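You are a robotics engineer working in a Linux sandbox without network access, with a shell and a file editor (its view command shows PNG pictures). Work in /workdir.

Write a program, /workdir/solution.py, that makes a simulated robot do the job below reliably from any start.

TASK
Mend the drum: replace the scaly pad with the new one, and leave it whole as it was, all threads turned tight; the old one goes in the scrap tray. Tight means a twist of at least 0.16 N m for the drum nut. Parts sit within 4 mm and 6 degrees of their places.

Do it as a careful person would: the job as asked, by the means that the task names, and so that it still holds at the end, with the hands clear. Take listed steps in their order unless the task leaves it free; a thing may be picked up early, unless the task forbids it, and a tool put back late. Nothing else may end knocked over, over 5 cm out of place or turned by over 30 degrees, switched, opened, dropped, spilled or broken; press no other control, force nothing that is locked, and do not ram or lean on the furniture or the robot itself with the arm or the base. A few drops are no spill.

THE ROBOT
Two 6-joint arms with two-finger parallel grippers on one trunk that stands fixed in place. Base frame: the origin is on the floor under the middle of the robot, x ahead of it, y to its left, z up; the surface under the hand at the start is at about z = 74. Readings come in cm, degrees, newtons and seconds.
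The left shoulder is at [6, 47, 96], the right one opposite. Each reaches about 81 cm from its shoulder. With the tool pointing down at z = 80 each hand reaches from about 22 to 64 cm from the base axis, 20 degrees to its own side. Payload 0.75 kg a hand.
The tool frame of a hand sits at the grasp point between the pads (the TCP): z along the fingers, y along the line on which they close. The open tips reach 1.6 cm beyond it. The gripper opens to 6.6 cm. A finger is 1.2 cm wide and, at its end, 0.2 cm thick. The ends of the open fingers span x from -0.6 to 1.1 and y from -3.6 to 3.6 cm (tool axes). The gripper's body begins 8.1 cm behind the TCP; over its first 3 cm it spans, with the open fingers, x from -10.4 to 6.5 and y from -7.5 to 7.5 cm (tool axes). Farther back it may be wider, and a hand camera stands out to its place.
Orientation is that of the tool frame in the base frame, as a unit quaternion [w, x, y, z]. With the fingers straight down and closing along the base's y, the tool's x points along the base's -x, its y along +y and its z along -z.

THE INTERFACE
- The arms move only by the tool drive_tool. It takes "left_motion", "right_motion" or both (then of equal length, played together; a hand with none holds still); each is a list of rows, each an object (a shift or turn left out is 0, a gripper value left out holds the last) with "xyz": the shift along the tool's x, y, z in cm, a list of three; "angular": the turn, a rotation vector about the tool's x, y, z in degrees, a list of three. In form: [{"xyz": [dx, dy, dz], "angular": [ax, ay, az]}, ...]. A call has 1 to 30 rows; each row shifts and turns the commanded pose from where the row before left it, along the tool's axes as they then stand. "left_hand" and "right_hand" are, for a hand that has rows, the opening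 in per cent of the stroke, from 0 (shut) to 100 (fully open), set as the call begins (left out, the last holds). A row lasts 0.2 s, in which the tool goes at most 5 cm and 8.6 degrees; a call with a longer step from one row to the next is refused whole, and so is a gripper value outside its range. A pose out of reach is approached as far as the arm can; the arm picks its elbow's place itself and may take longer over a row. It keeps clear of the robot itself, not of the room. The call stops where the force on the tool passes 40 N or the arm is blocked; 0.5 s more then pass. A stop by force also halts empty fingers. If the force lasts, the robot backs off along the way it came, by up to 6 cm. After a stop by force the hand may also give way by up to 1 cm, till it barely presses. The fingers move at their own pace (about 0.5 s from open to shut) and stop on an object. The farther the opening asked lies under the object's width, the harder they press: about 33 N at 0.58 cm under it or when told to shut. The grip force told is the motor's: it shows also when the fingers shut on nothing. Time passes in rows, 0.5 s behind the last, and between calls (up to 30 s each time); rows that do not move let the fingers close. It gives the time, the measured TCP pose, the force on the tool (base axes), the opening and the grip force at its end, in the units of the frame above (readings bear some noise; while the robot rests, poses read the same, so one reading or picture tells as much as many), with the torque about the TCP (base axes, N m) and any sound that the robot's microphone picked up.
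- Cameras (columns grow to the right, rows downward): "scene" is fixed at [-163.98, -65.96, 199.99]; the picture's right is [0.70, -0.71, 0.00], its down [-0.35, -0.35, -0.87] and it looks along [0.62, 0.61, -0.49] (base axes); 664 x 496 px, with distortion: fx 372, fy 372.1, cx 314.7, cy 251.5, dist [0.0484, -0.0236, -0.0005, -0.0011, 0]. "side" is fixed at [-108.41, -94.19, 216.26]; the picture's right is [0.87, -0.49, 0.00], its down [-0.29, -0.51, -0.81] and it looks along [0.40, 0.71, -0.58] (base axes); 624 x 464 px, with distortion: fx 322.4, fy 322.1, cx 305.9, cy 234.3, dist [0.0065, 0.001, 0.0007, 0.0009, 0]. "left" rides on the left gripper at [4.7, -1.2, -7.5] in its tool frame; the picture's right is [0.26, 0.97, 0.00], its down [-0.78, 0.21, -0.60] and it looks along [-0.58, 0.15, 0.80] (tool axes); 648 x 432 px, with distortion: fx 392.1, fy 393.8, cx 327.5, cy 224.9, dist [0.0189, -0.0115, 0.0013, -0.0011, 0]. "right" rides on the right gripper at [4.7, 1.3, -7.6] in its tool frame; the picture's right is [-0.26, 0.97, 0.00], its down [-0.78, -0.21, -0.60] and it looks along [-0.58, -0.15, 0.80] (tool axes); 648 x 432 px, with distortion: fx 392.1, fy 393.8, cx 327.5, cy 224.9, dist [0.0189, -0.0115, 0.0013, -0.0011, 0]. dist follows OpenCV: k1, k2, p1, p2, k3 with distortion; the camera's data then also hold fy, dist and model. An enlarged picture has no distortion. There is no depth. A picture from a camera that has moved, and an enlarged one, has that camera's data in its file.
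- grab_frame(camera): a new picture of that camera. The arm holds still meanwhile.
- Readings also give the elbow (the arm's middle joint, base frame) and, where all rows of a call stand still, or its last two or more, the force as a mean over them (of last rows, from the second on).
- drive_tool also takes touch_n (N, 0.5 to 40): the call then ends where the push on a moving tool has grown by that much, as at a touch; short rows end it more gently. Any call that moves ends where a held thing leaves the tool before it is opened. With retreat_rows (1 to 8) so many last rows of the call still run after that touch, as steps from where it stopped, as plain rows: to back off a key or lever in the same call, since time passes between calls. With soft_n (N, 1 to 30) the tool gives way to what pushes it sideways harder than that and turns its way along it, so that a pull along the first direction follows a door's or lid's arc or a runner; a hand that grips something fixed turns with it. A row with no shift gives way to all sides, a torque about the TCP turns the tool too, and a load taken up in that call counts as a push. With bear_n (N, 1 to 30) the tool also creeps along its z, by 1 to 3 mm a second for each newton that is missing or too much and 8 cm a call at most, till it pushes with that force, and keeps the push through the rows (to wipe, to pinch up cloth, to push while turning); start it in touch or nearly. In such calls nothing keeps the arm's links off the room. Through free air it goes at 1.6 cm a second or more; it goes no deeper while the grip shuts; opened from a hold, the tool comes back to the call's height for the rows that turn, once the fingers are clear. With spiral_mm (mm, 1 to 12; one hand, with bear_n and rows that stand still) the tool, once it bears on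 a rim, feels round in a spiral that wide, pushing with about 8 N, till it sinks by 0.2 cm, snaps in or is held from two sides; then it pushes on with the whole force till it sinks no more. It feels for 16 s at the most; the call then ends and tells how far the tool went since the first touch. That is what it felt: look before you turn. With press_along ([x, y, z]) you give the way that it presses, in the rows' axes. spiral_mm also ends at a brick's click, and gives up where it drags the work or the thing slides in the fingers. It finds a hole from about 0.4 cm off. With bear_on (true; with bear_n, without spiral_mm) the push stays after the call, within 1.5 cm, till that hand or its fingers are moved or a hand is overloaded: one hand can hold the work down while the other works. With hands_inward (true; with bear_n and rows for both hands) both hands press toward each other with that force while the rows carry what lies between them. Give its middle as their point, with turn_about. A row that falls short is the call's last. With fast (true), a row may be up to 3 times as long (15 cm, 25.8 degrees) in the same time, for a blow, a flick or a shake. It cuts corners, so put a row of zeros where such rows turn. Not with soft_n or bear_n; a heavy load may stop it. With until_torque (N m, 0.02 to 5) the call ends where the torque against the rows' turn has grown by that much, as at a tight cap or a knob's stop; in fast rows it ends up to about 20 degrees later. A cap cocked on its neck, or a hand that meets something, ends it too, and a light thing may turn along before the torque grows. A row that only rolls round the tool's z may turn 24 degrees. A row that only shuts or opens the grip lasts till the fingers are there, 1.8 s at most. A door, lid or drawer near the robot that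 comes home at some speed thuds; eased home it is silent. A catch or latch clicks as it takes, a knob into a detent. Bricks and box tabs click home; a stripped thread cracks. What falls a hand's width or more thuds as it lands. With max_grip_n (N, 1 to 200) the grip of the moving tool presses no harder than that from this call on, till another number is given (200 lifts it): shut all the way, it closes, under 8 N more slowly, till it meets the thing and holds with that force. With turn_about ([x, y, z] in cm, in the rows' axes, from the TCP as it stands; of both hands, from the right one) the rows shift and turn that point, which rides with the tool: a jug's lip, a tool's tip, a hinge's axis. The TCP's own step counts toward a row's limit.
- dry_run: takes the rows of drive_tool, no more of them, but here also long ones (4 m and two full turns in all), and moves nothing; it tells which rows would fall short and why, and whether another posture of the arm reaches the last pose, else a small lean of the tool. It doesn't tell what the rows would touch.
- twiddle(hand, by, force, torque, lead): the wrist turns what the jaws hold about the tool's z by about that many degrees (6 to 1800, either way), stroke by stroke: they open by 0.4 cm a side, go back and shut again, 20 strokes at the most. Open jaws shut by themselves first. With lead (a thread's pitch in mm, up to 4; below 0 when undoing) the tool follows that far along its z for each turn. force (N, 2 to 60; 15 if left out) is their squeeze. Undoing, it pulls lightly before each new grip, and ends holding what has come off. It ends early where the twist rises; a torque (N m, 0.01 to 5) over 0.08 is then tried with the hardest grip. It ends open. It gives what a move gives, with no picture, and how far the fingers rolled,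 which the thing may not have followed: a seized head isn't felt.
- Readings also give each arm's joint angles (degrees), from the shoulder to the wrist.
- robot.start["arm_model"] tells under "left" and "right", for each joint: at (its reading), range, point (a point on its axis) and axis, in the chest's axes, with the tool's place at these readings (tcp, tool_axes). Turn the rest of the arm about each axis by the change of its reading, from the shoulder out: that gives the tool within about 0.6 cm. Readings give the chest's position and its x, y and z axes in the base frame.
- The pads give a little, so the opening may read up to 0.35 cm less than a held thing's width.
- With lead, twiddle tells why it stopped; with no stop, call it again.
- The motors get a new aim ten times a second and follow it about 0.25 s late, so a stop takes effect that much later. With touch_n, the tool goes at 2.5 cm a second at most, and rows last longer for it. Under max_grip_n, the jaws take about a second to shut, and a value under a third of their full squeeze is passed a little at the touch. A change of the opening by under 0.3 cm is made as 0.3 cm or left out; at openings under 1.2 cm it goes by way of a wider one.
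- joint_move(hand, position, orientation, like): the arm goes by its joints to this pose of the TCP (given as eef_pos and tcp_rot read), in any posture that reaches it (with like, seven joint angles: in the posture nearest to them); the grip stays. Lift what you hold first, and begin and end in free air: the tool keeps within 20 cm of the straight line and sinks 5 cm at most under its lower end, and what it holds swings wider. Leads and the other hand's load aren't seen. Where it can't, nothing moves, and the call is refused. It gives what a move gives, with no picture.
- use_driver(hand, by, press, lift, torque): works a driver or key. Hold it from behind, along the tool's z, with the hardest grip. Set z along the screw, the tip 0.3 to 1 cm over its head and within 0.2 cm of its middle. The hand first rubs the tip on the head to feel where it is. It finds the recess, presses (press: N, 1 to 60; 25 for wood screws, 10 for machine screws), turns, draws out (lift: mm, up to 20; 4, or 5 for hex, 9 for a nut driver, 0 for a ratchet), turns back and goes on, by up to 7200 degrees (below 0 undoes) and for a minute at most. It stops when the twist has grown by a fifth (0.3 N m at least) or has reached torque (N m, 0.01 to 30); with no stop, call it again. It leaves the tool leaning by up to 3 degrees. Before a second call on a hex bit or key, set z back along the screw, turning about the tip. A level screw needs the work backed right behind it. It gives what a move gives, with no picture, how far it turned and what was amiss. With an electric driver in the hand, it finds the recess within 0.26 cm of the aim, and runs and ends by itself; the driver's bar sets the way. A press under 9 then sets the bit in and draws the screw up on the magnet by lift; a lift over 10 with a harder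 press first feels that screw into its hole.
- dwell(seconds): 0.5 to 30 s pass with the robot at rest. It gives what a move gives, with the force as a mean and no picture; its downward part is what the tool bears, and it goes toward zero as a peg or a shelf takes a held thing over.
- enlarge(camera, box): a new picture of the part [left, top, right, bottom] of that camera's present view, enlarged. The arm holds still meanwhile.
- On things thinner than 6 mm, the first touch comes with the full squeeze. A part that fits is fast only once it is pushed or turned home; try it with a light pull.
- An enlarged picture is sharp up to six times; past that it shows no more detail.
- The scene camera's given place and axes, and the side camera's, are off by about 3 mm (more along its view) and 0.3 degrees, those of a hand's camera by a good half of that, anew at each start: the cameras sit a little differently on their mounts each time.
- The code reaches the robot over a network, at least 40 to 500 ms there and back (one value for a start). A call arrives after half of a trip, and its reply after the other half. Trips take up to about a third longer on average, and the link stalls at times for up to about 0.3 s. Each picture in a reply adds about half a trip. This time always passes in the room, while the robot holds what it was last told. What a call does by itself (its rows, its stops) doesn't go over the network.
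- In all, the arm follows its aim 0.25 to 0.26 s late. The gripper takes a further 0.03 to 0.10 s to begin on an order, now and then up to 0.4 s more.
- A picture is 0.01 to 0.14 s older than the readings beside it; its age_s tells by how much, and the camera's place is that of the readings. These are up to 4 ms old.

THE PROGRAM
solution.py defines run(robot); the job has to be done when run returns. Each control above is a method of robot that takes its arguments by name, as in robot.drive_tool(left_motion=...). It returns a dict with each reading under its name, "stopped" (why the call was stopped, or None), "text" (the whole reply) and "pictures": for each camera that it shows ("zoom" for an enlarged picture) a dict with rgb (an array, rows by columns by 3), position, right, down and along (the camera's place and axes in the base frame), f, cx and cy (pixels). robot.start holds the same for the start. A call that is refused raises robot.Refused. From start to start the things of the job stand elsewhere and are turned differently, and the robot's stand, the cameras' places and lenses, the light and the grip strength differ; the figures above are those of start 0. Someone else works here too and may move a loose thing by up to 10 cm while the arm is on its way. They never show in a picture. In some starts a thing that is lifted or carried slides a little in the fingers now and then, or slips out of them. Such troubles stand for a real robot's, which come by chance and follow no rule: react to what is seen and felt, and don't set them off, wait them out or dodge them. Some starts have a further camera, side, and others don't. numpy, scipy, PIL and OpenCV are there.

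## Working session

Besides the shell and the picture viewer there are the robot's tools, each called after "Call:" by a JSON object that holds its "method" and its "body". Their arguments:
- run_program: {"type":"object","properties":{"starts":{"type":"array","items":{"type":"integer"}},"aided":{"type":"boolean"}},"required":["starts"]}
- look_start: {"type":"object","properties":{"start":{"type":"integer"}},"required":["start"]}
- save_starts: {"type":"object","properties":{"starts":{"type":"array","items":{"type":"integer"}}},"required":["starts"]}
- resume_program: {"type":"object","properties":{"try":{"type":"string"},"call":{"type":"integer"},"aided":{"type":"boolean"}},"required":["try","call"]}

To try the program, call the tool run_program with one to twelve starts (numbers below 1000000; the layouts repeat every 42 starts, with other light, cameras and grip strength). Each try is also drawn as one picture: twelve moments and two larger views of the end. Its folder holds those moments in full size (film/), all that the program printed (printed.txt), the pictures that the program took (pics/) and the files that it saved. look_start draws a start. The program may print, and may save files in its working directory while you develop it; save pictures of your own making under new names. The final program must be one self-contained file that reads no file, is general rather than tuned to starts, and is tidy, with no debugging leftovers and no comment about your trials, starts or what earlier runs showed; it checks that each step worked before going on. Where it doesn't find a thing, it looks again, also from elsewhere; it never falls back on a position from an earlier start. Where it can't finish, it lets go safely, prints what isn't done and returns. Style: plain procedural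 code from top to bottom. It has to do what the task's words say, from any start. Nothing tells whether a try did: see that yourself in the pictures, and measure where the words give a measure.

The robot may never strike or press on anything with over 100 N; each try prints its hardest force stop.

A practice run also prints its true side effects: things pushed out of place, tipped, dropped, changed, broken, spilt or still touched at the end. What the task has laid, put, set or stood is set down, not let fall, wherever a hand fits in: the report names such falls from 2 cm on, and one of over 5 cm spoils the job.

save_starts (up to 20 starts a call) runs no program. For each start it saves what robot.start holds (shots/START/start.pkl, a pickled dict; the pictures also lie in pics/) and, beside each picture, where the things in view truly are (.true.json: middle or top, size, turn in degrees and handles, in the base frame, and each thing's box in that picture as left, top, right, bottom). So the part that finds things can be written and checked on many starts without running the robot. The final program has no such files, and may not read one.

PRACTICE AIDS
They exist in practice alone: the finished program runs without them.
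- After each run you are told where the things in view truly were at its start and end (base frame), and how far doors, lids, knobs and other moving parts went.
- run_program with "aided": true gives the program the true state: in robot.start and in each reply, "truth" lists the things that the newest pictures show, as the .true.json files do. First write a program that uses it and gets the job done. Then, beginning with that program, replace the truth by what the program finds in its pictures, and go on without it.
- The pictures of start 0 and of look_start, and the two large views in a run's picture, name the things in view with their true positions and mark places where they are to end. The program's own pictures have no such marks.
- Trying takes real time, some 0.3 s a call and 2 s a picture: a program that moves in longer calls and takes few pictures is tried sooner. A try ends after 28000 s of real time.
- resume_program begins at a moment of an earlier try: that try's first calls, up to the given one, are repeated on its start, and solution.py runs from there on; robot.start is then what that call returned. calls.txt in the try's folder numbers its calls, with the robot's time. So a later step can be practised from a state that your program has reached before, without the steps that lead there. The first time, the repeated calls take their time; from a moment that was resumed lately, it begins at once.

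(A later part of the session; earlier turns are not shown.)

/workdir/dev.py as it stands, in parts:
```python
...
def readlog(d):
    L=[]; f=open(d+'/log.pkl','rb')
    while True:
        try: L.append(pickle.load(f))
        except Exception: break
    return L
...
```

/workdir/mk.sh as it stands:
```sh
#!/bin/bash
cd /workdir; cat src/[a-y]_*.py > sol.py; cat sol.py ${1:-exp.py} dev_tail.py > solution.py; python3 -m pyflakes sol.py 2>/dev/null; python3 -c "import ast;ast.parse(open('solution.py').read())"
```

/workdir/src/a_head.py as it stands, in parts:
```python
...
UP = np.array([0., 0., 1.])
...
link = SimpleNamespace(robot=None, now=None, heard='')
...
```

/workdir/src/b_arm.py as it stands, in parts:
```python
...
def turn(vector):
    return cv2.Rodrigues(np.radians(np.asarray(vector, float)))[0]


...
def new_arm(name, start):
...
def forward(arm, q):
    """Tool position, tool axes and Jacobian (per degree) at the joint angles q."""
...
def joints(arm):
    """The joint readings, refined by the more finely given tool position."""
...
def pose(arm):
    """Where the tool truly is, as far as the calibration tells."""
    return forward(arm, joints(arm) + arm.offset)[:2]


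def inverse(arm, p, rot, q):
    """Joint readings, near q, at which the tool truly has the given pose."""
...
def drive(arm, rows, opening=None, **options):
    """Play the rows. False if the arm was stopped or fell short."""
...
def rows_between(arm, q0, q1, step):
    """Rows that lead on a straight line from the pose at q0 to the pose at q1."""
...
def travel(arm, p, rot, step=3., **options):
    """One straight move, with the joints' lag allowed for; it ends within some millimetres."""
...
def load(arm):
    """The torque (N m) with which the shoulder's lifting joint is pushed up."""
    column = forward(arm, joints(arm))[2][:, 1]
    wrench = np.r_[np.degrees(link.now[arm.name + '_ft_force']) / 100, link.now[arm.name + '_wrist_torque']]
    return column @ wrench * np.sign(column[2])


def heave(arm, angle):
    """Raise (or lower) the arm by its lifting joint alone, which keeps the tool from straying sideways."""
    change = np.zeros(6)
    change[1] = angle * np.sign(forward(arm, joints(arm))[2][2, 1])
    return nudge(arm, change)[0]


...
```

Call:
{"method": "run_program", "body": {"starts": [0,3,4,26,29,31], "aided": true}}

```text
start 0: the program ran to its end; ended at 162 s after 102 calls; force stops 0; side effects: none; picture: runs/023_start0/film.png
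truly, at the start (base frame, cm): new pad middle [49.1, 24.1, 81.2], turned -151.0 degrees; end wheel middle [41.5, -6.0, 90.0], turned -90.0 degrees; scaly pad middle [41.5, -6.0, 83.4], turned -90.0 degrees; scrap top [41.0, -32.5, 75.6], turned -90.0 degrees; drum cage middle [41.5, -6.0, 85.5], turned -90.0 degrees; drum kit board middle [37.0, -6.0, 75.5], turned -90.0 degrees; scrap tray middle [41.0, -32.5, 76.9], turned -90.0 degrees
truly, at the end (base frame, cm): new pad middle [49.1, 24.1, 81.2], turned -151.0 degrees; end wheel middle [41.5, -6.0, 90.0], turned -90.0 degrees; scaly pad middle [41.5, -6.0, 83.4], turned -90.0 degrees; scrap top [41.0, -32.5, 75.6], turned -90.0 degrees; scrap tray middle [41.0, -32.5, 76.9], turned -90.0 degrees; drum cage middle [41.5, -6.0, 85.5], turned -90.0 degrees; drum leaflet middle [70.1, -36.6, 87.3], turned -104.0 degrees
True [ 4.87 -1.33 -7.68]
True [ 4.72  1.09 -7.68]
[(array([ 0.78, -0.49,  0.5 , -3.17,  1.25,  3.78]), array([41.49, -5.39, 88.61])), (array([ 2.14,  0.25, -0.2 , -3.42, -1.87,  0.32]), array([41.47, -5.44, 88.59]))] end wheel [41.5, -6.0, 90.0] t0
calls 102 clock 161.9 cpu 6

start 3: the program ran to its end; ended at 181 s after 115 calls; force stops 0; side effects: none; picture: runs/023_start3/film.png
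truly, at the start (base frame, cm): new pad middle [41.5, 21.0, 81.2], turned -139.0 degrees; end wheel middle [41.5, 4.0, 90.0], turned -90.0 degrees; thrust collar middle [41.5, 4.0, 91.9], turned -90.0 degrees; drum nut middle [41.5, 4.0, 93.1], turned -90.0 degrees; axle bush middle [41.5, 4.0, 95.0], turned -90.0 degrees; scaly pad middle [41.5, 4.0, 83.4], turned -90.0 degrees; scrap top [41.0, -22.5, 75.6], turned -90.0 degrees; drum cage middle [41.5, 4.0, 85.5], turned -90.0 degrees; drum kit board middle [37.0, 4.0, 75.5], turned -90.0 degrees; scrap tray middle [41.0, -22.5, 76.9], turned -90.0 degrees
truly, at the end (base frame, cm): new pad middle [41.5, 21.0, 81.2], turned -139.0 degrees; end wheel middle [41.5, 4.0, 90.0], turned -90.0 degrees; scaly pad middle [41.5, 4.0, 83.4], turned -90.0 degrees; scrap top [41.0, -22.5, 75.6], turned -90.0 degrees; scrap tray middle [41.0, -22.5, 76.9], turned -90.0 degrees; drum cage middle [41.5, 4.0, 85.5], turned -90.0 degrees
True [ 5.03 -1.12 -7.51]
True [ 4.61  1.18 -7.5 ]
[(array([-0.15,  0.03, -0.29, -1.18,  0.04, -1.19]), array([42.11,  4.41, 88.72])), (array([ 1.07,  0.33, -0.53, -0.88, -2.64, -3.42]), array([42.15,  4.41, 88.64]))] end wheel [41.5, 4.0, 90.0] t0
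calls 115 clock 180.9 cpu 4

start 4: the program ran to its end; ended at 104 s after 88 calls; force stops 0; side effects: none; picture: runs/023_start4/film.png
truly, at the start (base frame, cm): new pad middle [39.0, 31.8, 81.2], turned 137.0 degrees; end wheel middle [36.5, 4.0, 90.0], turned -90.0 degrees; thrust collar middle [36.5, 4.0, 91.9], turned -90.0 degrees; drum nut middle [36.5, 4.0, 93.1], turned -90.0 degrees; axle bush middle [36.5, 4.0, 95.0], turned -90.0 degrees; scaly pad middle [36.5, 4.0, 83.4], turned -90.0 degrees; scrap top [36.0, -22.5, 75.6], turned -90.0 degrees; drum cage middle [36.5, 4.0, 85.5], turned -90.0 degrees; drum kit board middle [32.0, 4.0, 75.5], turned -90.0 degrees; scrap tray middle [36.0, -22.5, 76.9], turned -90.0 degrees
truly, at the end (base frame, cm): new pad middle [39.0, 31.8, 81.2], turned 137.0 degrees; end wheel middle [36.5, 4.0, 90.0], turned -90.0 degrees; drum nut middle [36.5, 4.0, 93.1], turned -90.0 degrees; scaly pad middle [36.5, 4.0, 83.4], turned -90.0 degrees; scrap top [36.0, -22.5, 75.6], turned -90.0 degrees; scrap tray middle [36.0, -22.5, 76.9], turned -90.0 degrees; drum cage middle [36.5, 4.0, 85.5], turned -90.0 degrees; drum leaflet middle [69.5, -21.0, 87.3], turned -105.0 degrees
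True [ 4.56 -1.17 -7.25]
True [ 4.79  1.34 -7.58]
[(array([-0.19, -0.16, -0.16,  0.97, -0.33,  0.34]), array([36.59,  3.87, 88.64])), (array([-0.9 , -0.29,  0.15,  1.32,  0.91,  1.03]), array([36.62,  3.88, 88.63]))] end wheel [36.5, 4.0, 90.0] t0
calls 88 clock 103.5 cpu 4

start 26: the program ran to its end; ended at 133 s after 102 calls; force stops 0; side effects: none; picture: runs/023_start26/film.png
truly, at the start (base frame, cm): new pad middle [46.8, 26.1, 81.2], turned 96.0 degrees; end wheel middle [46.5, 9.0, 90.0], turned -90.0 degrees; drum nut middle [46.5, 9.0, 93.1], turned -90.0 degrees; scaly pad middle [46.5, 9.0, 83.4], turned -90.0 degrees; scrap top [46.0, -17.5, 75.6], turned -90.0 degrees; drum cage middle [46.5, 9.0, 85.5], turned -90.0 degrees; drum kit board middle [42.0, 9.0, 75.5], turned -90.0 degrees; scrap tray middle [46.0, -17.5, 76.9], turned -90.0 degrees
truly, at the end (base frame, cm): new pad middle [46.8, 26.1, 81.2], turned 96.0 degrees; end wheel middle [46.5, 9.0, 90.0], turned -90.0 degrees; drum nut middle [46.5, 9.0, 93.1], turned -90.0 degrees; scaly pad middle [46.5, 9.0, 83.4], turned -90.0 degrees; scrap tray middle [46.0, -17.5, 76.9], turned -90.0 degrees; drum cage middle [46.5, 9.0, 85.5], turned -90.0 degrees
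True [ 4.68 -1.22 -7.48]
True [ 4.68  1.13 -7.55]
[(array([-0.21, -0.38,  0.32,  1.81, -1.4 , -1.32]), array([46.58,  8.6 , 88.64])), (array([-1.26,  0.02, -0.23,  1.35,  2.35, -3.03]), array([46.66,  8.56, 88.63]))] end wheel [46.5, 9.0, 90.0] t0
calls 102 clock 132.8 cpu 4

start 29: the program ran to its end; ended at 124 s after 91 calls; force stops 0; side effects: none; picture: runs/023_start29/film.png
truly, at the start (base frame, cm): new pad middle [45.7, 36.6, 81.2], turned 144.0 degrees; end wheel middle [41.5, 4.0, 90.0], turned -90.0 degrees; thrust collar middle [41.5, 4.0, 91.9], turned -90.0 degrees; drum nut middle [41.5, 4.0, 93.1], turned -90.0 degrees; axle bush middle [41.5, 4.0, 95.0], turned -90.0 degrees; scaly pad middle [41.5, 4.0, 83.4], turned -90.0 degrees; scrap top [41.0, -22.5, 75.6], turned -90.0 degrees; drum cage middle [41.5, 4.0, 85.5], turned -90.0 degrees; drum kit board middle [37.0, 4.0, 75.5], turned -90.0 degrees; scrap tray middle [41.0, -22.5, 76.9], turned -90.0 degrees
truly, at the end (base frame, cm): new pad middle [45.7, 36.6, 81.2], turned 144.0 degrees; end wheel middle [41.5, 4.0, 90.0], turned -90.0 degrees; drum nut middle [41.5, 4.0, 93.1], turned -90.0 degrees; scaly pad middle [41.5, 4.0, 83.4], turned -90.0 degrees; scrap top [41.0, -22.5, 75.6], turned -90.0 degrees; scrap tray middle [41.0, -22.5, 76.9], turned -90.0 degrees; drum cage middle [41.5, 4.0, 85.5], turned -90.0 degrees
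True [ 4.69 -1.18 -7.36]
True [ 4.77  1.08 -7.55]
[(array([ 2.66,  0.39, -0.2 , -6.29, -1.4 , -1.12]), array([41.54,  3.99, 88.65])), (array([-0.41,  0.01,  0.37,  0.69,  0.14,  3.39]), array([41.52,  3.95, 88.62]))] end wheel [41.5, 4.0, 90.0] t0
calls 91 clock 123.6 cpu 5

start 31: the program ran to its end; ended at 114 s after 92 calls; force stops 0; side effects: none; picture: runs/023_start31/film.png
truly, at the start (base frame, cm): new pad middle [38.8, 37.6, 81.2], turned -143.0 degrees; end wheel middle [36.5, 9.0, 90.0], turned -90.0 degrees; thrust collar middle [36.5, 9.0, 91.9], turned -90.0 degrees; drum nut middle [36.5, 9.0, 93.1], turned -90.0 degrees; scaly pad middle [36.5, 9.0, 83.4], turned -90.0 degrees; scrap top [36.0, -17.5, 75.6], turned -90.0 degrees; drum cage middle [36.5, 9.0, 85.5], turned -90.0 degrees; drum kit board middle [32.0, 9.0, 75.5], turned -90.0 degrees; scrap tray middle [36.0, -17.5, 76.9], turned -90.0 degrees
truly, at the end (base frame, cm): new pad middle [38.8, 37.6, 81.2], turned -143.0 degrees; end wheel middle [36.5, 9.0, 90.0], turned -90.0 degrees; drum nut middle [36.5, 9.0, 93.1], turned -90.0 degrees; axle bush middle [36.5, 9.0, 95.0], turned -90.0 degrees; scaly pad middle [36.5, 9.0, 83.4], turned -90.0 degrees; scrap top [36.0, -17.5, 75.6], turned -90.0 degrees; scrap tray middle [36.0, -17.5, 76.9], turned -90.0 degrees; drum cage middle [36.5, 9.0, 85.5], turned -90.0 degrees
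True [ 4.74 -1.31 -7.82]
True [ 4.66  1.14 -7.32]
[(array([-0.61, -0.26,  0.17,  1.26,  0.85, -0.44]), array([36.41,  9.  , 88.62])), (array([ 0.05, -0.12, -0.16, -0.14,  0.7 , -0.81]), array([36.4 ,  9.01, 88.6 ]))] end wheel [36.5, 9.0, 90.0] t0
calls 92 clock 114.3 cpu 4
```

```bash
cd /workdir; cat runs/023_start29/notes.txt | cut -c1-230; for s in 0 3 4 26 31; do echo == $s; grep -E "settle|!!|x " runs/023_start$s/notes.txt | grep -v -E "fit_off" | cut -c1-200; grep fit_off runs/023_start$s/notes.txt | tail -1 | awk '{print $NF}'; grep load runs/023_start$s/notes.txt | awk '{printf "%s ", $4}'; echo; done
```

```text
   1    2.6 travel [left,[ 36.05  36.07 110.  ],M,3.00] -> True (1) miss [-0.05  0.03 -0.09] [-0.7  0.6  0.4]
   2    5.4 travel [right,[ 36.05 -36.05 110.  ],M,3.00] -> True (1) miss [-0.07 -0.22 -0.03] [ 0.9  0.5 -0.4]
   2    5.4 > calibrate [[left,right],left]
   3    8.2  travel [left,[ 31.33   8.53 112.69],M,3.00] -> True (1) miss [-0.14 -0.24 -0.51] [ 1.2 -0.1 -0.3]
   4    8.2  locate [_,end wheel,[41.   0.  88.6],16,[3,3,2,5,5,10],_] -> <[38.88  3.94 87.88] t[5.9 2.4] seen 1.00 sup 0.90> (0) end wheel [41.5, 4.0, 90.0] t0
   4    8.2  fit_offsets [[left]] -> M (0) [ 0.    0.35 -0.15 -6.44 -1.23 -0.21] [43.49  6.01 88.61] maxres 0.4
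   5   10.2  travel [left,[ 34.77  13.33 101.54],M,3.00] -> True (1) miss [0.2  0.4  0.05] [0.1 0.2 0.2]
   6   10.2  locate [_,end wheel,[43.49  6.01 88.61],4,[3,3,2,5,5,10],_] -> <[43.47  5.84 88.54] t[ 0.4 -0.1] seen 1.00 sup 0.92> (0) end wheel [41.5, 4.0, 90.0] t0
   6   10.2  fit_offsets [[left]] -> M (0) [-0.    0.31 -0.05 -6.27 -1.52 -1.17] [43.41  5.65 88.6 ] maxres 0.4
   7   12.6  travel [left,[ 40.1   12.94 106.3 ],M,3.00] -> True (1) miss [-0.07 -0.15 -0.05] [-0.6 -0.3  0.2]
   8   12.6  locate [_,end wheel,[43.41  5.65 88.6 ],4,[3,3,2,5,5,10],_] -> <[43.43  5.68 88.51] t[-0.   0.1] seen 1.00 sup 0.88> (0) end wheel [41.5, 4.0, 90.0] t0
   8   12.6  fit_offsets [[left]] -> M (0) [ 0.    0.15  0.1  -6.23 -1.48 -1.27] [43.33  5.72 88.56] maxres 0.5
   9   15.6  travel [left,[ 35.37   6.5  106.26],M,3.00] -> True (1) miss [-0.   -0.09 -0.14] [ 0.3 -0.1 -0.7]
  10   15.6  locate [_,end wheel,[43.33  5.72 88.56],4,[3,3,2,5,5,10],_] -> <[43.35  5.61 88.68] t[0.1 0.3] seen 1.00 sup 0.91> (0) end wheel [41.5, 4.0, 90.0] t0
  10   15.6  fit_offsets [[left]] -> M (0) [-0.    0.32 -0.12 -6.3  -1.39 -1.08] [43.41  5.63 88.65] maxres 0.8
  11   18.0  travel [left,[ 38.45   9.06 103.96],M,3.00] -> True (1) miss [ 0.17  0.07 -0.22] [0.2 0.2 0.8]
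  12   18.0  locate [_,end wheel,[43.41  5.63 88.65],4,[3,3,2,5,5,10],_] -> <[43.48  5.72 88.67] t[-0. -0.] seen 1.00 sup 0.90> (0) end wheel [41.5, 4.0, 90.0] t0
  12   18.0  fit_offsets [[left]] -> M (0) [-0.    0.39 -0.19 -6.31 -1.4  -1.06] [43.5   5.7  88.65] maxres 1.0
  12   18.0 calibrate  -> None (10) 
  13   19.9 travel [left,[ 43.5   5.7 102. ],M,3.00] -> True (1) miss [-0.22 -0.13  0.21] [ 0.1  0.3 -0.2]
  16   24.2 settle [left,[ 43.5   5.7 101.5],M] -> True (3) miss [ 0.04  0.01 -0.07] [ 0.   0.1 -0.1]
  17   24.2 locate [_,end wheel,[43.5   5.7  88.65],2,[1,1,0.50,2,2,10],_] -> <[43.42  5.7  88.56] t[0.1 0. ] seen 0.56 sup 0.87> (0) end wheel [41.5, 4.0, 90.0] t0
  30   42.1 settle [left,[ 43.5   5.7 100. ],M] -> True (13) miss [-0.01  0.02 -0.02] [ 0.1  0.1 -0.3]
  31   42.1 locate [_,end wheel,[43.5   5.7  88.65],2,[1,1,0.50,2,2,10],_] -> <[43.38  5.69 88.57] t[ 0. -0.] seen 0.66 sup 0.89> (0) end wheel [41.5, 4.0, 90.0] t0
  33   45.3 settle [left,[ 43.5   5.7 101. ],M] -> True (2) miss [0.01 0.01 0.11] [-0.3 -0.2 -0.2]
  34   46.4 load 0.39 [ 43.65   5.57 101.15]
  35   47.5 load -0.16 [ 43.5    5.68 101.08]
  36   48.7 load 0.24 [ 43.64   5.56 101.12]
  37   49.8 load -0.22 [ 43.55   5.57 100.78]
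  38   50.9 load 0.54 [ 43.62   5.52 100.64]
  39   52.0 load -0.98 [ 43.52   5.55 100.1 ]
  40   53.2 load -0.33 [43.53  5.54 99.83]
  41   54.3 load -0.11 [43.55  5.51 99.64]
  42   55.4 load 0.36 [43.6   5.45 99.44]
  43   56.5 load -0.73 [43.59  5.51 98.85]
  44   57.7 load -0.50 [43.68  5.43 98.88]
  45   58.8 load -1.37 [43.6   5.51 98.93]
  46   60.1 load -0.53 [43.65  5.42 99.3 ]
  47   61.2 load -1.30 [43.57  5.52 99.49]
  48   62.3 load -0.99 [43.56  5.52 99.94]
  49   63.4 load 0.57 [ 43.71   5.42 100.79]
  50   64.5 load -1.23 [ 43.58   5.56 100.8 ]
  51   65.7 load 0.65 [ 43.62   5.5  101.72]
  52   68.6 travel [left,[ 36.05  36.07 110.  ],M,3.00] -> True (1) miss [-0.28  0.17  0.15] [-1.  -0.5  0.2]
  53   70.2 travel [left,[ 31.62  44.71 104.49],M,3.00] -> True (1) miss [-0.02  0.02 -0.06] [-0.4 -0.1 -0.1]
  55   72.2 travel [left,[ 33.16  54.71 104.49],M,3.00] -> True (1) miss [-0.03 -0.21 -0.18] [-0.3  0.7 -0. ]
  57   75.1 travel [left,[ 33.23  31.56 111.69],M,3.00] -> True (1) miss [-0.09  0.1   0.  ] [ 0.7 -0.2  0. ]
  59   76.6 travel [left,[ 36.05  36.07 110.  ],M,3.00] -> True (1) miss [-0.15  0.06  0.23] [0.1 0.  0.1]
  59   76.6 > calibrate [[left,right],right]
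  60   79.5  travel [right,[ 32.49  -4.8  111.11],M,3.00] -> True (1) miss [ 0.16  0.32 -0.94] [-1.6 -0.2  0.2]
  61   79.5  locate [_,end wheel,[43.5   5.7  88.65],16,[3,3,2,5,5,10],_] -> <[41.31  4.56 88.98] t[-1.1  0.2] seen 1.00 sup 0.90> (0) end wheel [41.5, 4.0, 90.0] t0
  61   79.5  fit_offsets [[left,right]] -> M (0) [ 2.37  0.38 -0.18 -6.29 -1.4  -1.11] [41.75  4.17 88.65] [-1.12  0.35 -0.1   0.98  0.14  0.39] [41.69  4.15 88.6 ] maxres 0.9
  62   81.7  travel [right,[ 33.96  -4.01 101.38],M,3.00] -> True (1) miss [ 0.14 -0.12  0.05] [-0.  -0.1 -0.2]
  63   81.7  locate [_,end wheel,[41.69  4.15 88.6 ],4,[3,3,2,5,5,10],_] -> <[41.97  4.04 88.66] t[-0.9  0.5] seen 1.00 sup 0.92> (0) end wheel [41.5, 4.0, 90.0] t0
  63   81.7  fit_offsets [[left,right]] -> M (0) [ 2.57  0.39 -0.2  -6.29 -1.4  -1.12] [41.6   4.04 88.65] [-0.47  0.09  0.32  0.66  0.04  3.16] [41.58  4.02 88.6 ] maxres 0.9
  64   84.3  travel [right,[ 38.83  -5.95 104.7 ],M,3.00] -> True (1) miss [ 0.14  0.06 -0.05] [ 0.4  0.1 -0.1]
  65   84.3  locate [_,end wheel,[41.58  4.02 88.6 ],4,[3,3,2,5,5,10],_] -> <[41.61  3.92 88.5 ] t[-0.2  0. ] seen 1.00 sup 0.91> (0) end wheel [41.5, 4.0, 90.0] t0
  65   84.3  fit_offsets [[left,right]] -> M (0) [ 2.8   0.39 -0.2  -6.29 -1.4  -1.12] [41.43  3.9  88.65] [-0.43 -0.24  0.71  0.75  0.06  3.21] [41.4   3.84 88.57] maxres 0.9
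  66   87.7  travel [right,[ 30.7    0.9  104.11],M,3.00] -> True (1) miss [-0.36  0.11 -0.08] [-0.2  0.   0.4]
  67   87.7  locate [_,end wheel,[41.4   3.84 88.57],4,[3,3,2,5,5,10],_] -> <[41.46  4.01 88.66] t[ 0.3 -0.1] seen 1.00 sup 0.92> (0) end wheel [41.5, 4.0, 90.0] t0
  67   87.7  fit_offsets [[left,right]] -> M (0) [ 2.66  0.39 -0.2  -6.29 -1.4  -1.12] [41.54  3.99 88.65] [-0.44 -0.01  0.38  0.72  0.14  3.34] [41.53  4.07 88.64] maxres 0.9
  68   90.2  travel [right,[ 35.75  -1.51 102.68],M,3.00] -> True (1) miss [ 0.39 -0.09  0.18] [ 0.   0.1 -0.4]
  69   90.2  locate [_,end wheel,[41.53  4.07 88.64],4,[3,3,2,5,5,10],_] -> <[41.53  3.94 88.62] t[ 0.1 -0.1] seen 1.00 sup 0.92> (0) end wheel [41.5, 4.0, 90.0] t0
  69   90.2  fit_offsets [[left,right]] -> M (0) [ 2.66  0.39 -0.2  -6.29 -1.4  -1.12] [41.54  3.99 88.65] [-0.41  0.01  0.37  0.69  0.14  3.39] [41.52  3.95 88.62] maxres 1.0
  69   90.2 calibrate  -> None (10) 
  70   94.6 travel [right,[ 36.05 -36.05 110.  ],M,3.00] -> True (1) miss [-0.04 -0.15 -0.24] [ 1.1 -0.2  0.2]
  71   96.1 travel [right,[ 31.69 -44.48 104.27],M,3.00] -> True (1) miss [-0.03  0.09  0.13] [ 0.3 -0.2  0.3]
  73   98.0 travel [right,[ 33.3  -54.51 104.27],M,3.00] -> True (1) miss [-0.11 -0.04 -0.19] [ 0.3  0.8 -0.3]
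  75  101.4 travel [right,[ 31.61 -23.91 111.47],M,3.00] -> True (1) miss [-0.04  0.06 -0.35] [-0.9 -0.2  0.4]
  77  104.5 travel [right,[ 36. -52. 102.],M,3.00] -> True (1) miss [-0.26  0.07 -0.4 ] [ 1.1  0.4 -0.4]
  78  106.8 travel [right,[ 36. -52.  80.],M,3.00] -> True (1) miss [0.25 0.03 0.39] [ 0.1 -0.3 -0.1]
  79  108.0 settle [right,[ 36. -52.  80.],M] -> True (1) miss [ 0.03 -0.02 -0.04] [-0.3  0.1  0.3]
  80  109.1 load 0.51 [ 35.92 -51.98  79.8 ]
  81  110.3 load 0.29 [ 35.77 -51.96  79.57]
  82  111.4 load 0.25 [ 35.74 -51.95  79.46]
  83  112.5 load 0.70 [ 35.7  -51.95  79.26]
  84  113.6 load 0.69 [ 35.59 -51.95  79.13]
  85  114.8 load 0.08 [ 35.48 -51.91  78.98]
  86  115.9 load 0.45 [ 35.39 -51.9   78.84]
  87  117.1 load 0.21 [ 35.23 -51.87  78.64]
  88  118.2 load 0.28 [ 35.1  -51.86  78.56]
  89  119.3 load 0.17 [ 35.08 -51.84  78.39]
  90  121.7 travel [right,[ 35.08 -51.84 102.  ],M,3.00] -> True (1) miss [-0.08  0.01  0.15] [ 0.2 -0.2  0.2]
  91  123.6 travel [right,[ 36.05 -36.05 110.  ],M,3.00] -> True (1) miss [ 0.07  0.21 -0.57] [-0.6  0.3 -0.3]
== 0
  38   65.7 settle [right,[ 41.47  -5.44 101.5 ],M] -> True (7) miss [ 0.02 -0.01  0.02] [-0.1 -0.2  0.2]
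  47   79.2 settle [right,[ 41.47  -5.44 100.  ],M] -> True (8) miss [-0.03  0.04 -0.1 ] [-0.  -0.1  0.2]
  52   86.4 settle [right,[ 41.47  -5.44 101.  ],M] -> True (4) miss [-0.02  0.02  0.07] [-0.1 -0.1  0.2]
  90  143.9 settle [right,[ 36. -52.  80.],M] -> True (11) miss [-0.01  0.03 -0.06] [ 0.3 -0.1 -0.6]
1.3
0.59 -0.01 0.13 -0.25 -0.61 0.43 -1.09 0.40 -0.79 0.18 0.49 -0.11 0.05 0.10 -0.35 -0.05 0.54 0.11 0.22 0.27 0.03 0.28 0.24 0.47 -0.04 0.43 0.48 0.27 
== 3
  24   39.2 settle [left,[ 41.99   4.31 101.5 ],M] -> True (11) miss [-0.03  0.01 -0.04] [ 0.1  0.1 -0.2]
  39   61.9 settle [left,[ 41.99   4.31 100.  ],M] -> False (14) miss [-0.09  0.01 -0.04] [-0.1  0.1 -0.3]
  44   68.8 settle [left,[ 41.99   4.31 101.  ],M] -> True (4) miss [-0.02  0.03 -0.05] [ 0.   0.  -0.2]
 103  162.6 settle [right,[ 36. -52.  80.],M] -> False (14) miss [ 0.11 -0.07  0.15] [-0.2 -0.2  0.3]
1.2
0.34 0.12 0.38 -1.23 -1.73 0.87 0.45 -0.34 0.86 0.17 -0.33 -0.57 -1.28 -0.50 0.56 -1.44 -0.87 0.19 -0.10 -0.37 0.40 0.46 0.24 -0.04 0.16 -0.02 0.20 0.19 
== 4
  14   18.1 settle [left,[ 36.45   3.76 101.5 ],M] -> True (1) miss [ 0.03 -0.01  0.02] [ 0.4  0.3 -0.2]
  17   21.1 settle [left,[ 36.45   3.76 100.  ],M] -> True (2) miss [0.04 0.02 0.11] [-0.1 -0.  -0.1]
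  29   33.8 settle [left,[ 36.45   3.76 101.  ],M] -> True (11) miss [0.04 0.01 0.11] [-0.2 -0.1 -0.2]
  76   89.8 settle [right,[ 36. -52.  80.],M] -> True (2) miss [0.01 0.01 0.  ] [0.  0.4 0.2]
0.5
0.02 -0.13 -0.23 -0.46 0.39 0.08 -0.36 -0.61 0.86 0.28 -0.11 0.39 -0.38 -0.23 -0.92 -0.93 -0.34 -0.75 0.37 0.12 0.52 0.08 0.24 -0.05 0.14 0.32 0.62 0.30 
== 26
  20   27.2 settle [left,[ 46.44   8.45 101.5 ],M] -> True (7) miss [-0.02  0.01 -0.03] [ 0.3  0.7 -0.1]
  23   30.6 settle [left,[ 46.44   8.45 100.  ],M] -> True (2) miss [-0.02 -0.02 -0.1 ] [ 0.2  0.7 -0.1]
  35   45.5 settle [left,[ 46.44   8.45 101.  ],M] -> True (11) miss [ 0.02 -0.01  0.06] [-0.1 -0.  -0.2]
  90  117.5 settle [right,[ 36. -52.  80.],M] -> True (10) miss [ 0.   -0.    0.02] [-0.   0.2  0.1]
1.3
-0.82 1.00 0.39 -0.21 -1.38 1.06 0.54 -0.71 0.37 -0.39 0.49 -0.69 0.46 0.22 0.40 -0.04 0.28 0.91 -0.23 0.38 0.44 0.24 0.60 -0.30 0.30 0.35 0.42 0.56 
== 31
  18   24.3 settle [left,[ 36.01   8.68 101.5 ],M] -> True (5) miss [ 0.   -0.02 -0.09] [ 0.4  0.2 -0.2]
  21   27.3 settle [left,[ 36.01   8.68 100.  ],M] -> True (2) miss [ 0.   -0.02  0.08] [ 0.2  0.  -0.2]
  24   30.1 settle [left,[ 36.01   8.68 101.  ],M] -> True (2) miss [-0.02  0.02  0.02] [ 0.2 -0.  -0.2]
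  80  100.0 settle [right,[ 36. -52.  80.],M] -> True (11) miss [ 0.02  0.   -0.09] [ 0.1 -0.1 -0.3]
0.9
-0.48 -0.54 -0.25 -0.60 -0.27 -0.01 -0.20 0.90 0.61 -0.28 0.01 -0.31 0.26 -0.35 -0.65 -0.70 -0.80 -0.99 0.31 -0.18 0.05 0.16 0.20 0.28 -0.26 0.52 -0.21 -0.25 
```

```bash
cd /workdir && cat > jt.py <<'EOF'
from lib import *
def track(d,h):
    L=readlog(d); st=L[0][3]; link.now=st; arm=new_arm(h,st); q=joints(arm); p,R,_=forward(arm,q); qc=q.copy(); out=[]
    arm.limits=arm.limits*2+[-10,10]
    for n,name,k,r in L[1:]:
        if name!='drive_tool': continue
        link.now=r
        if h+'_motion' in k:
            for row in k[h+'_motion']:
                p=p+R@np.array(row.get('xyz',[0,0,0])); R=R@turn(row.get('angular',[0,0,0])); qc=inverse(arm,p,R,qc)
        out.append((n,r['clock'],qc.copy(),joints(arm),h+'_motion' in k,load(arm),len(k.get(h+'_motion',[]))))
    return out
if __name__=='__main__':
    o=track(sys.argv[1],sys.argv[2]); a,b=int(sys.argv[3]),int(sys.argv[4])
    for x,y in zip(o,o[1:]):
        if a<=y[0]<=b: print(y[0],y[6],'dcmd',y[2]-x[2],'dq',y[3]-x[3],'err',y[2]-y[3],'%.2f'%y[5])
EOF
python3 jt.py runs/023_start29 left 13 60
```

```text
13 3 dcmd [ -1.55   9.85 -12.51   0.14  -4.71  -2.22] dq [ -1.35   9.32 -12.57   0.3   -3.7   -2.15] err [-0.22 -0.41  0.68 -0.14 -1.04 -0.5 ] -0.93
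14 4 dcmd [-0.13 -0.14  2.04 -0.48 -0.94  0.11] dq [-0.22  0.21  1.91 -0.28 -1.59 -0.36] err [-0.14 -0.76  0.8  -0.34 -0.4  -0.04] 0.42
15 3 dcmd [ 0.1  -1.79 -0.15  0.44 -0.04  0.09] dq [-0.05 -0.52 -0.44  0.18  0.77 -0.04] err [ 0.01 -2.04  1.1  -0.08 -1.2   0.09] -0.77
16 3 dcmd [ 0.05  0.27  1.26  0.1  -0.8   0.06] dq [ 0.   -0.16  0.9   0.   -1.27  0.12] err [ 0.06 -1.61  1.46  0.02 -0.74  0.02] 0.85
18 4 dcmd [ 0.04  0.26  2.27  0.13 -1.75  0.08] dq [ 0.02 -0.04  2.81  0.39 -2.    0.01] err [ 0.08 -1.31  0.91 -0.23 -0.49  0.09] 0.36
19 3 dcmd [ 0.03  0.13 -0.15 -0.57 -0.19  0.06] dq [-0.   -0.02  0.   -0.68 -0.12  0.04] err [ 0.11 -1.16  0.76 -0.13 -0.56  0.1 ] 0.89
20 3 dcmd [ 0.02  0.09 -0.1   0.62 -0.09  0.04] dq [ 0.01  0.    0.09  0.48 -0.6   0.04] err [ 0.12 -1.07  0.57  0.01 -0.05  0.11] 0.69
21 3 dcmd [ 0.02 -0.94  1.15 -0.42 -0.44  0.05] dq [-0.02  0.   -0.    0.03  0.28 -0.04] err [ 0.15 -2.01  1.73 -0.44 -0.77  0.2 ] 0.42
22 2 dcmd [ 0.01 -0.6   0.89 -0.14 -0.76  0.03] dq [-0.02 -0.89  1.62 -0.44 -1.15  0.26] err [ 0.18 -1.73  1.   -0.14 -0.39 -0.03] 0.26
23 3 dcmd [-0.    0.21 -0.15  0.61 -0.22 -0.09] dq [ 0.04 -0.02  0.05  0.39 -0.05 -0.03] err [ 0.14 -1.5   0.81  0.08 -0.56 -0.09] -0.71
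24 3 dcmd [ 0.01  0.13 -0.81 -0.4  -0.17 -0.07] dq [ 0.   -0.01 -0.66 -0.17  0.13  0.02] err [ 0.15 -1.36  0.66 -0.14 -0.86 -0.18] -0.80
25 3 dcmd [ 0.    1.27  0.08  0.32  0.35 -0.04] dq [-0.01 -0.01  0.4   0.25 -0.22 -0.09] err [ 0.16 -0.08  0.34 -0.07 -0.29 -0.13] 0.79
26 3 dcmd [ 0.    0.21 -0.15 -0.46  0.17 -0.06] dq [ 0.02  0.32 -0.21 -0.3   0.5  -0.07] err [ 0.15 -0.19  0.4  -0.23 -0.62 -0.12] -0.73
27 3 dcmd [ 0.01 -1.44  0.21  0.34 -0.31 -0.07] dq [-0.03 -0.   -0.09  0.28 -0.03 -0.03] err [ 0.19 -1.63  0.7  -0.16 -0.9  -0.16] -1.12
28 3 dcmd [-0.    0.22  0.06 -0.41 -0.08 -0.04] dq [ 0.   -0.01 -0.06 -0.02 -0.34 -0.01] err [ 0.19 -1.4   0.82 -0.55 -0.64 -0.2 ] -0.35
29 2 dcmd [-0.    0.15  0.03 -0.13  0.37 -0.04] dq [ 0.02 -0.02  0.05 -0.19 -0.01 -0.21] err [ 0.16 -1.24  0.8  -0.49 -0.26 -0.02] 0.45
30 3 dcmd [0.01 0.1  0.04 0.29 0.24 0.09] dq [ 0.01 -0.01  0.04 -0.04  0.29  0.03] err [ 0.15 -1.12  0.81 -0.16 -0.31  0.04] 0.63
32 4 dcmd [ 0.01  0.04 -2.    0.    1.39  0.07] dq [-0.04 -0.06 -1.41  0.02  1.61 -0.01] err [ 0.2  -1.02  0.21 -0.17 -0.53  0.12] -0.73
33 2 dcmd [-0.01  0.02 -0.3   0.1  -0.27  0.05] dq [ 0.02  0.02 -0.63  0.02 -0.01  0.02] err [ 0.18 -1.02  0.55 -0.09 -0.8   0.14] -0.95
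34 2 dcmd [-0.    0.31 -0.01  0.    0.    0.  ] dq [-0.01 -0.01  0.02  0.02 -0.59 -0.04] err [ 0.19 -0.7   0.51 -0.11 -0.2   0.18] 0.39
35 2 dcmd [-0.   0.3  0.   0.  -0.  -0. ] dq [ 0.05 -0.01  0.08 -0.04  0.49  0.05] err [ 0.14 -0.38  0.43 -0.07 -0.69  0.13] -0.16
36 2 dcmd [-0.    0.31 -0.01  0.    0.01  0.  ] dq [-0.04  0.04 -0.07  0.04 -0.5  -0.04] err [ 0.18 -0.11  0.49 -0.11 -0.18  0.17] 0.24
37 2 dcmd [-0.   0.3  0.   0.  -0.  -0. ] dq [0.03 0.28 0.09 0.08 0.21 0.03] err [ 0.15 -0.1   0.4  -0.19 -0.39  0.14] -0.22
38 2 dcmd [-0.    0.3  -0.01  0.    0.   -0.  ] dq [-0.02 -0.    0.3   0.02 -0.48 -0.02] err [ 0.16  0.21  0.09 -0.2   0.09  0.17] 0.54
39 2 dcmd [-0.    0.3   0.01  0.   -0.   -0.  ] dq [ 0.03  0.53 -0.    0.07  0.37  0.01] err [ 0.13 -0.02  0.1  -0.27 -0.28  0.16] -0.98
40 2 dcmd [-0.    0.3  -0.01  0.    0.   -0.  ] dq [ 0.01  0.27  0.01 -0.03  0.01  0.06] err [ 0.12  0.01  0.09 -0.24 -0.29  0.1 ] -0.33
41 2 dcmd [-0.    0.3  -0.01  0.    0.    0.  ] dq [-0.01  0.21 -0.02  0.02 -0.05 -0.01] err [ 0.12  0.1   0.11 -0.26 -0.24  0.11] -0.11
42 2 dcmd [-0.    0.3  -0.01  0.    0.    0.  ] dq [-0.    0.21  0.01  0.01 -0.2   0.05] err [ 0.12  0.2   0.09 -0.26 -0.04  0.06] 0.36
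43 2 dcmd [-0.   0.3  0.   0.  -0.  -0. ] dq [ 0.01  0.84 -0.47 -0.12  0.68 -0.03] err [ 0.11 -0.34  0.55 -0.14 -0.72  0.09] -0.73
44 2 dcmd [ 0.   -0.51  0.02 -0.   -0.01 -0.  ] dq [-0.01  0.05 -0.12  0.   -0.23 -0.01] err [ 0.12 -0.9   0.69 -0.14 -0.49  0.1 ] -0.50
45 2 dcmd [ 0.   -0.5   0.01 -0.   -0.    0.  ] dq [ 0.01 -0.02 -0.09  0.    0.4   0.02] err [ 0.11 -1.39  0.79 -0.14 -0.9   0.09] -1.37
46 2 dcmd [ 0.   -0.51  0.03 -0.   -0.01 -0.  ] dq [-0.   -0.57  0.38  0.06 -0.71  0.04] err [ 0.12 -1.34  0.44 -0.21 -0.2   0.05] -0.53
47 2 dcmd [ 0.  -0.5 -0.  -0.   0.   0. ] dq [-0.02 -0.01 -0.38  0.01  0.7  -0.03] err [ 0.13 -1.83  0.82 -0.22 -0.9   0.08] -1.30
48 2 dcmd [ 0.   -0.51  0.03 -0.   -0.01 -0.  ] dq [-0.02 -0.33 -0.24  0.09  0.17 -0.01] err [ 0.16 -2.02  1.09 -0.3  -1.08  0.08] -0.99
49 2 dcmd [ 0.   -0.52  0.03 -0.   -0.01 -0.  ] dq [ 0.01 -0.8  -0.05 -0.14 -0.66  0.  ] err [ 0.16 -1.73  1.16 -0.17 -0.44  0.08] 0.57
50 2 dcmd [ 0.   -0.5  -0.01 -0.    0.01  0.  ] dq [-0.   -0.05  0.02  0.01  0.53  0.02] err [ 0.16 -2.18  1.14 -0.18 -0.96  0.07] -1.23
51 2 dcmd [ 0.   -0.51  0.02 -0.   -0.01 -0.  ] dq [-0.01 -1.04  0.24  0.08 -0.67 -0.02] err [ 0.18 -1.66  0.92 -0.26 -0.3   0.09] 0.65
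52 11 dcmd [-28.26 -42.88  44.55   0.08  10.07  -0.08] dq [-28.29 -43.92  45.49   0.49   9.21  -0.1 ] err [ 0.21 -0.62 -0.02 -0.67  0.56  0.11] 0.08
53 4 dcmd [-15.21  -4.54  15.86   0.37  -0.82   7.02] dq [-15.38  -4.47  16.03   0.61  -0.95   6.  ] err [ 0.38 -0.69 -0.19 -0.91  0.7   1.13] -0.09
55 4 dcmd [-20.62   5.97  -6.08  -0.39   0.44  -0.17] dq [-20.24   5.16  -4.94  -0.24   0.67   0.16] err [ 0.01  0.12 -1.33 -1.07  0.47  0.8 ] -0.16
57 9 dcmd [ 46.53   3.5  -17.38  -1.     9.17  -0.41] dq [ 45.78   2.78 -17.69  -1.27   9.4    0.25] err [ 0.76  0.84 -1.02 -0.8   0.25  0.13] -0.16
59 2 dcmd [-10.16  -3.85   6.69   0.44  -8.64  -6.05] dq [-9.53 -2.56  5.47  0.07 -8.02 -5.98] err [ 0.13 -0.45  0.19 -0.43 -0.38  0.07] 0.03
60 0 dcmd [0. 0. 0. 0. 0. 0.] dq [-0.04 -0.19  0.37  0.08 -0.34 -0.08] err [ 0.17 -0.26 -0.18 -0.51 -0.04  0.15] -0.37
```

```bash
cd /workdir && head -50 runs/023_start29/calls.txt | tail -10 | cut -c1-200; cat > exp.py <<'EOF'
TRACE_ENTER = []
def experiment(robot):
    st = pickle.load(open('/workdir/shots/29/start.pkl', 'rb')); arm = new_arm('left', st); q0 = joints(arm); p0 = pose(arm)[0]
    def show(tag): print(tag, link.now['clock'], joints(arm) - q0, pose(arm)[0] - p0, '%.2f' % load(arm))
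    for i in range(6):
        link.now = robot.dwell(seconds=.5 + .03 * i); show('dwell')
    for i in range(3):
        p = robot.grab_frame(camera='left')['pictures']['left']; print(p['position'], p['along'] * 100, p['age_s'])
    link.now = robot.dwell(seconds=4); show('dwell4')
    for i in range(4):
        drive(arm, [{}]); show('still')
    for i in range(4):
        heave(arm, -.3); show('heave')
        p = robot.grab_frame(camera='left')['pictures']['left']; print(p['position'] - pose(arm)[0], p['along'] * 100, p['age_s'])
        for j in range(2): link.now = robot.dwell(seconds=.5); show('  dwell')
EOF
./mk.sh
```

```text
41 54.3 s drive_tool
42 55.4 s drive_tool
43 56.5 s drive_tool
44 57.7 s drive_tool
45 58.8 s drive_tool
46 60.1 s drive_tool
47 61.2 s drive_tool
48 62.3 s drive_tool
49 63.4 s drive_tool
50 64.5 s drive_tool
```

Call:
{"method": "resume_program", "body": {"try": "023_start29", "call": 36}}

```text
start 29: the program ran to its end; ended at 82 s after 30 calls; force stops 0; side effects: none; picture: runs/024_start29/film.png
truly, at the start (base frame, cm): new pad middle [45.7, 36.6, 81.2], turned 144.0 degrees; end wheel middle [41.5, 4.0, 90.0], turned -90.0 degrees; thrust collar middle [41.5, 4.0, 91.9], turned -90.0 degrees; drum nut middle [41.5, 4.0, 93.1], turned -90.0 degrees; axle bush middle [41.5, 4.0, 95.0], turned -90.0 degrees; scaly pad middle [41.5, 4.0, 83.4], turned -90.0 degrees; scrap top [41.0, -22.5, 75.6], turned -90.0 degrees; drum cage middle [41.5, 4.0, 85.5], turned -90.0 degrees; drum kit board middle [37.0, 4.0, 75.5], turned -90.0 degrees; scrap tray middle [41.0, -22.5, 76.9], turned -90.0 degrees
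truly, at the end (base frame, cm): new pad middle [45.7, 36.6, 81.2], turned 144.0 degrees; end wheel middle [41.5, 4.0, 90.0], turned -90.0 degrees; thrust collar middle [41.5, 4.0, 91.9], turned -90.0 degrees; drum nut middle [41.5, 4.0, 93.1], turned -90.0 degrees; axle bush middle [41.5, 4.0, 95.0], turned -90.0 degrees; scaly pad middle [41.5, 4.0, 83.4], turned -90.0 degrees; scrap top [41.0, -22.5, 75.6], turned -90.0 degrees; drum cage middle [41.5, 4.0, 85.5], turned -90.0 degrees; drum kit board middle [37.0, 4.0, 75.5], turned -90.0 degrees; scrap tray middle [41.0, -22.5, 76.9], turned -90.0 degrees; drum leaflet middle [72.4, -19.7, 87.3], turned -99.0 degrees
dwell 49.9 [-0.   -0.01  0.07  0.   -0.04 -0.  ] [-0.    0.   -0.03] 0.65
dwell 51.1 [ 0.01  0.    0.08  0.   -0.04 -0.  ] [-0.01  0.   -0.05] 0.67
dwell 52.4 [ 0.01  0.03  0.1  -0.02 -0.01  0.02] [-0.01  0.02 -0.08] 1.12
dwell 53.8 [ 0.01  0.01  0.17 -0.02 -0.04  0.02] [-0.03  0.02 -0.1 ] 0.77
dwell 55.1 [ 0.01  0.03  0.18 -0.02 -0.08  0.02] [-0.02  0.01 -0.13] 0.34
dwell 56.5 [ 0.04  0.06  0.19 -0.02 -0.07  0.09] [-0.04 -0.   -0.17] -0.08
[ 37.31   8.44 108.06] [ 52.51 -47.09 -70.88] 0.112
[ 37.31   8.44 108.06] [ 52.5  -47.08 -70.89] 0.128
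[ 37.31   8.43 108.05] [ 52.5  -47.08 -70.89] 0.111
dwell4 62.4 [ 0.05  0.09  0.27 -0.02 -0.12  0.09] [-0.05 -0.01 -0.24] 0.11
still 63.4 [ 0.05  0.1   0.28 -0.   -0.09  0.09] [-0.06 -0.01 -0.26] 0.39
still 64.3 [ 0.05  0.11  0.28 -0.   -0.1   0.09] [-0.06 -0.01 -0.26] 0.28
still 65.2 [ 0.05  0.12  0.29 -0.   -0.1   0.09] [-0.06 -0.01 -0.27] -0.20
still 66.1 [ 0.05  0.12  0.29 -0.   -0.1   0.09] [-0.06 -0.01 -0.27] 0.47
heave 67.2 [ 0.06  0.15  0.27 -0.02  0.1   0.09] [-0.1   0.04 -0.31] 0.03
[-4.27  3.88  6.86] [ 52.22 -46.83 -71.28] 0.128
  dwell 68.8 [ 0.05  0.16  0.27 -0.03  0.09  0.09] [-0.09  0.04 -0.32] 0.44
  dwell 70.0 [ 0.05  0.18  0.28 -0.03  0.08  0.09] [-0.09  0.04 -0.34] 0.04
heave 71.1 [ 0.04  0.38  0.27 -0.01 -0.02  0.08] [-0.05  0.01 -0.52] 0.11
[-4.27  3.87  6.86] [ 52.09 -46.7  -71.46] 0.126
  dwell 72.7 [ 0.04  0.4   0.27 -0.03  0.    0.08] [-0.04  0.02 -0.55] 0.09
  dwell 73.9 [ 0.04  0.42  0.28 -0.04 -0.    0.08] [-0.04  0.01 -0.56] -0.01
heave 75.0 [ 0.07  0.89  0.28 -0.06  0.21  0.08] [-0.09  0.02 -1.03] -1.51
[-4.16  3.83  6.9 ] [ 51.44 -45.98 -72.38] 0.123
  dwell 76.6 [ 0.08  0.94  0.18 -0.06  0.23  0.09] [-0.07  0.   -1.03] -0.69
  dwell 77.8 [ 0.08  0.94  0.16 -0.05  0.23  0.09] [-0.08 -0.01 -1.02] -0.73
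heave 78.9 [ 0.1   1.64 -0.43 -0.03  0.59  0.12] [-0.03 -0.09 -1.37] -1.05
[-4.15  3.8   6.97] [ 51.07 -45.66 -72.85] 0.128
  dwell 80.5 [ 0.09  1.67 -0.5  -0.04  0.61  0.12] [-0.02 -0.1  -1.36] -1.17
  dwell 81.7 [ 0.1   1.67 -0.52 -0.03  0.61  0.12] [-0.02 -0.11 -1.35] -0.71
calls 30 clock 81.7 cpu 0
```

```bash
cd /workdir && cat > exp.py <<'EOF'
TRACE_ENTER = []
def experiment(robot):
    st = pickle.load(open('/workdir/shots/29/start.pkl', 'rb')); arm = new_arm('left', st)
    p0, R0 = pose(arm); p0 = p0 + 2.5 * UP
    for name, n, hold, size in (('1+1', 1, 1, .3), ('1', 1, 0, .3), ('4', 4, 0, .3), ('8', 8, 0, .3), ('1small', 1, 0, .12), ('6big', 6, 0, .6)):
        travel(arm, p0 + UP, R0); travel(arm, p0, R0); D = []; Ld = []
        for i in range(12 if size < .5 else 6):
            q = joints(arm); rows = rows_between(arm, q, q + [0, size / n, 0, 0, 0, 0], 5)
            drive(arm, rows * n + [{}] * hold); D.append(joints(arm) - q); Ld.append(load(arm))
        D = np.array(D); print(name); print('  j1', D[:, 1]); print('  j2', D[:, 2]); print('  j4', D[:, 4]); print('  j3', D[:, 3]); print('  ld', np.array(Ld))
EOF
./mk.sh
```

```text
(no output)
```

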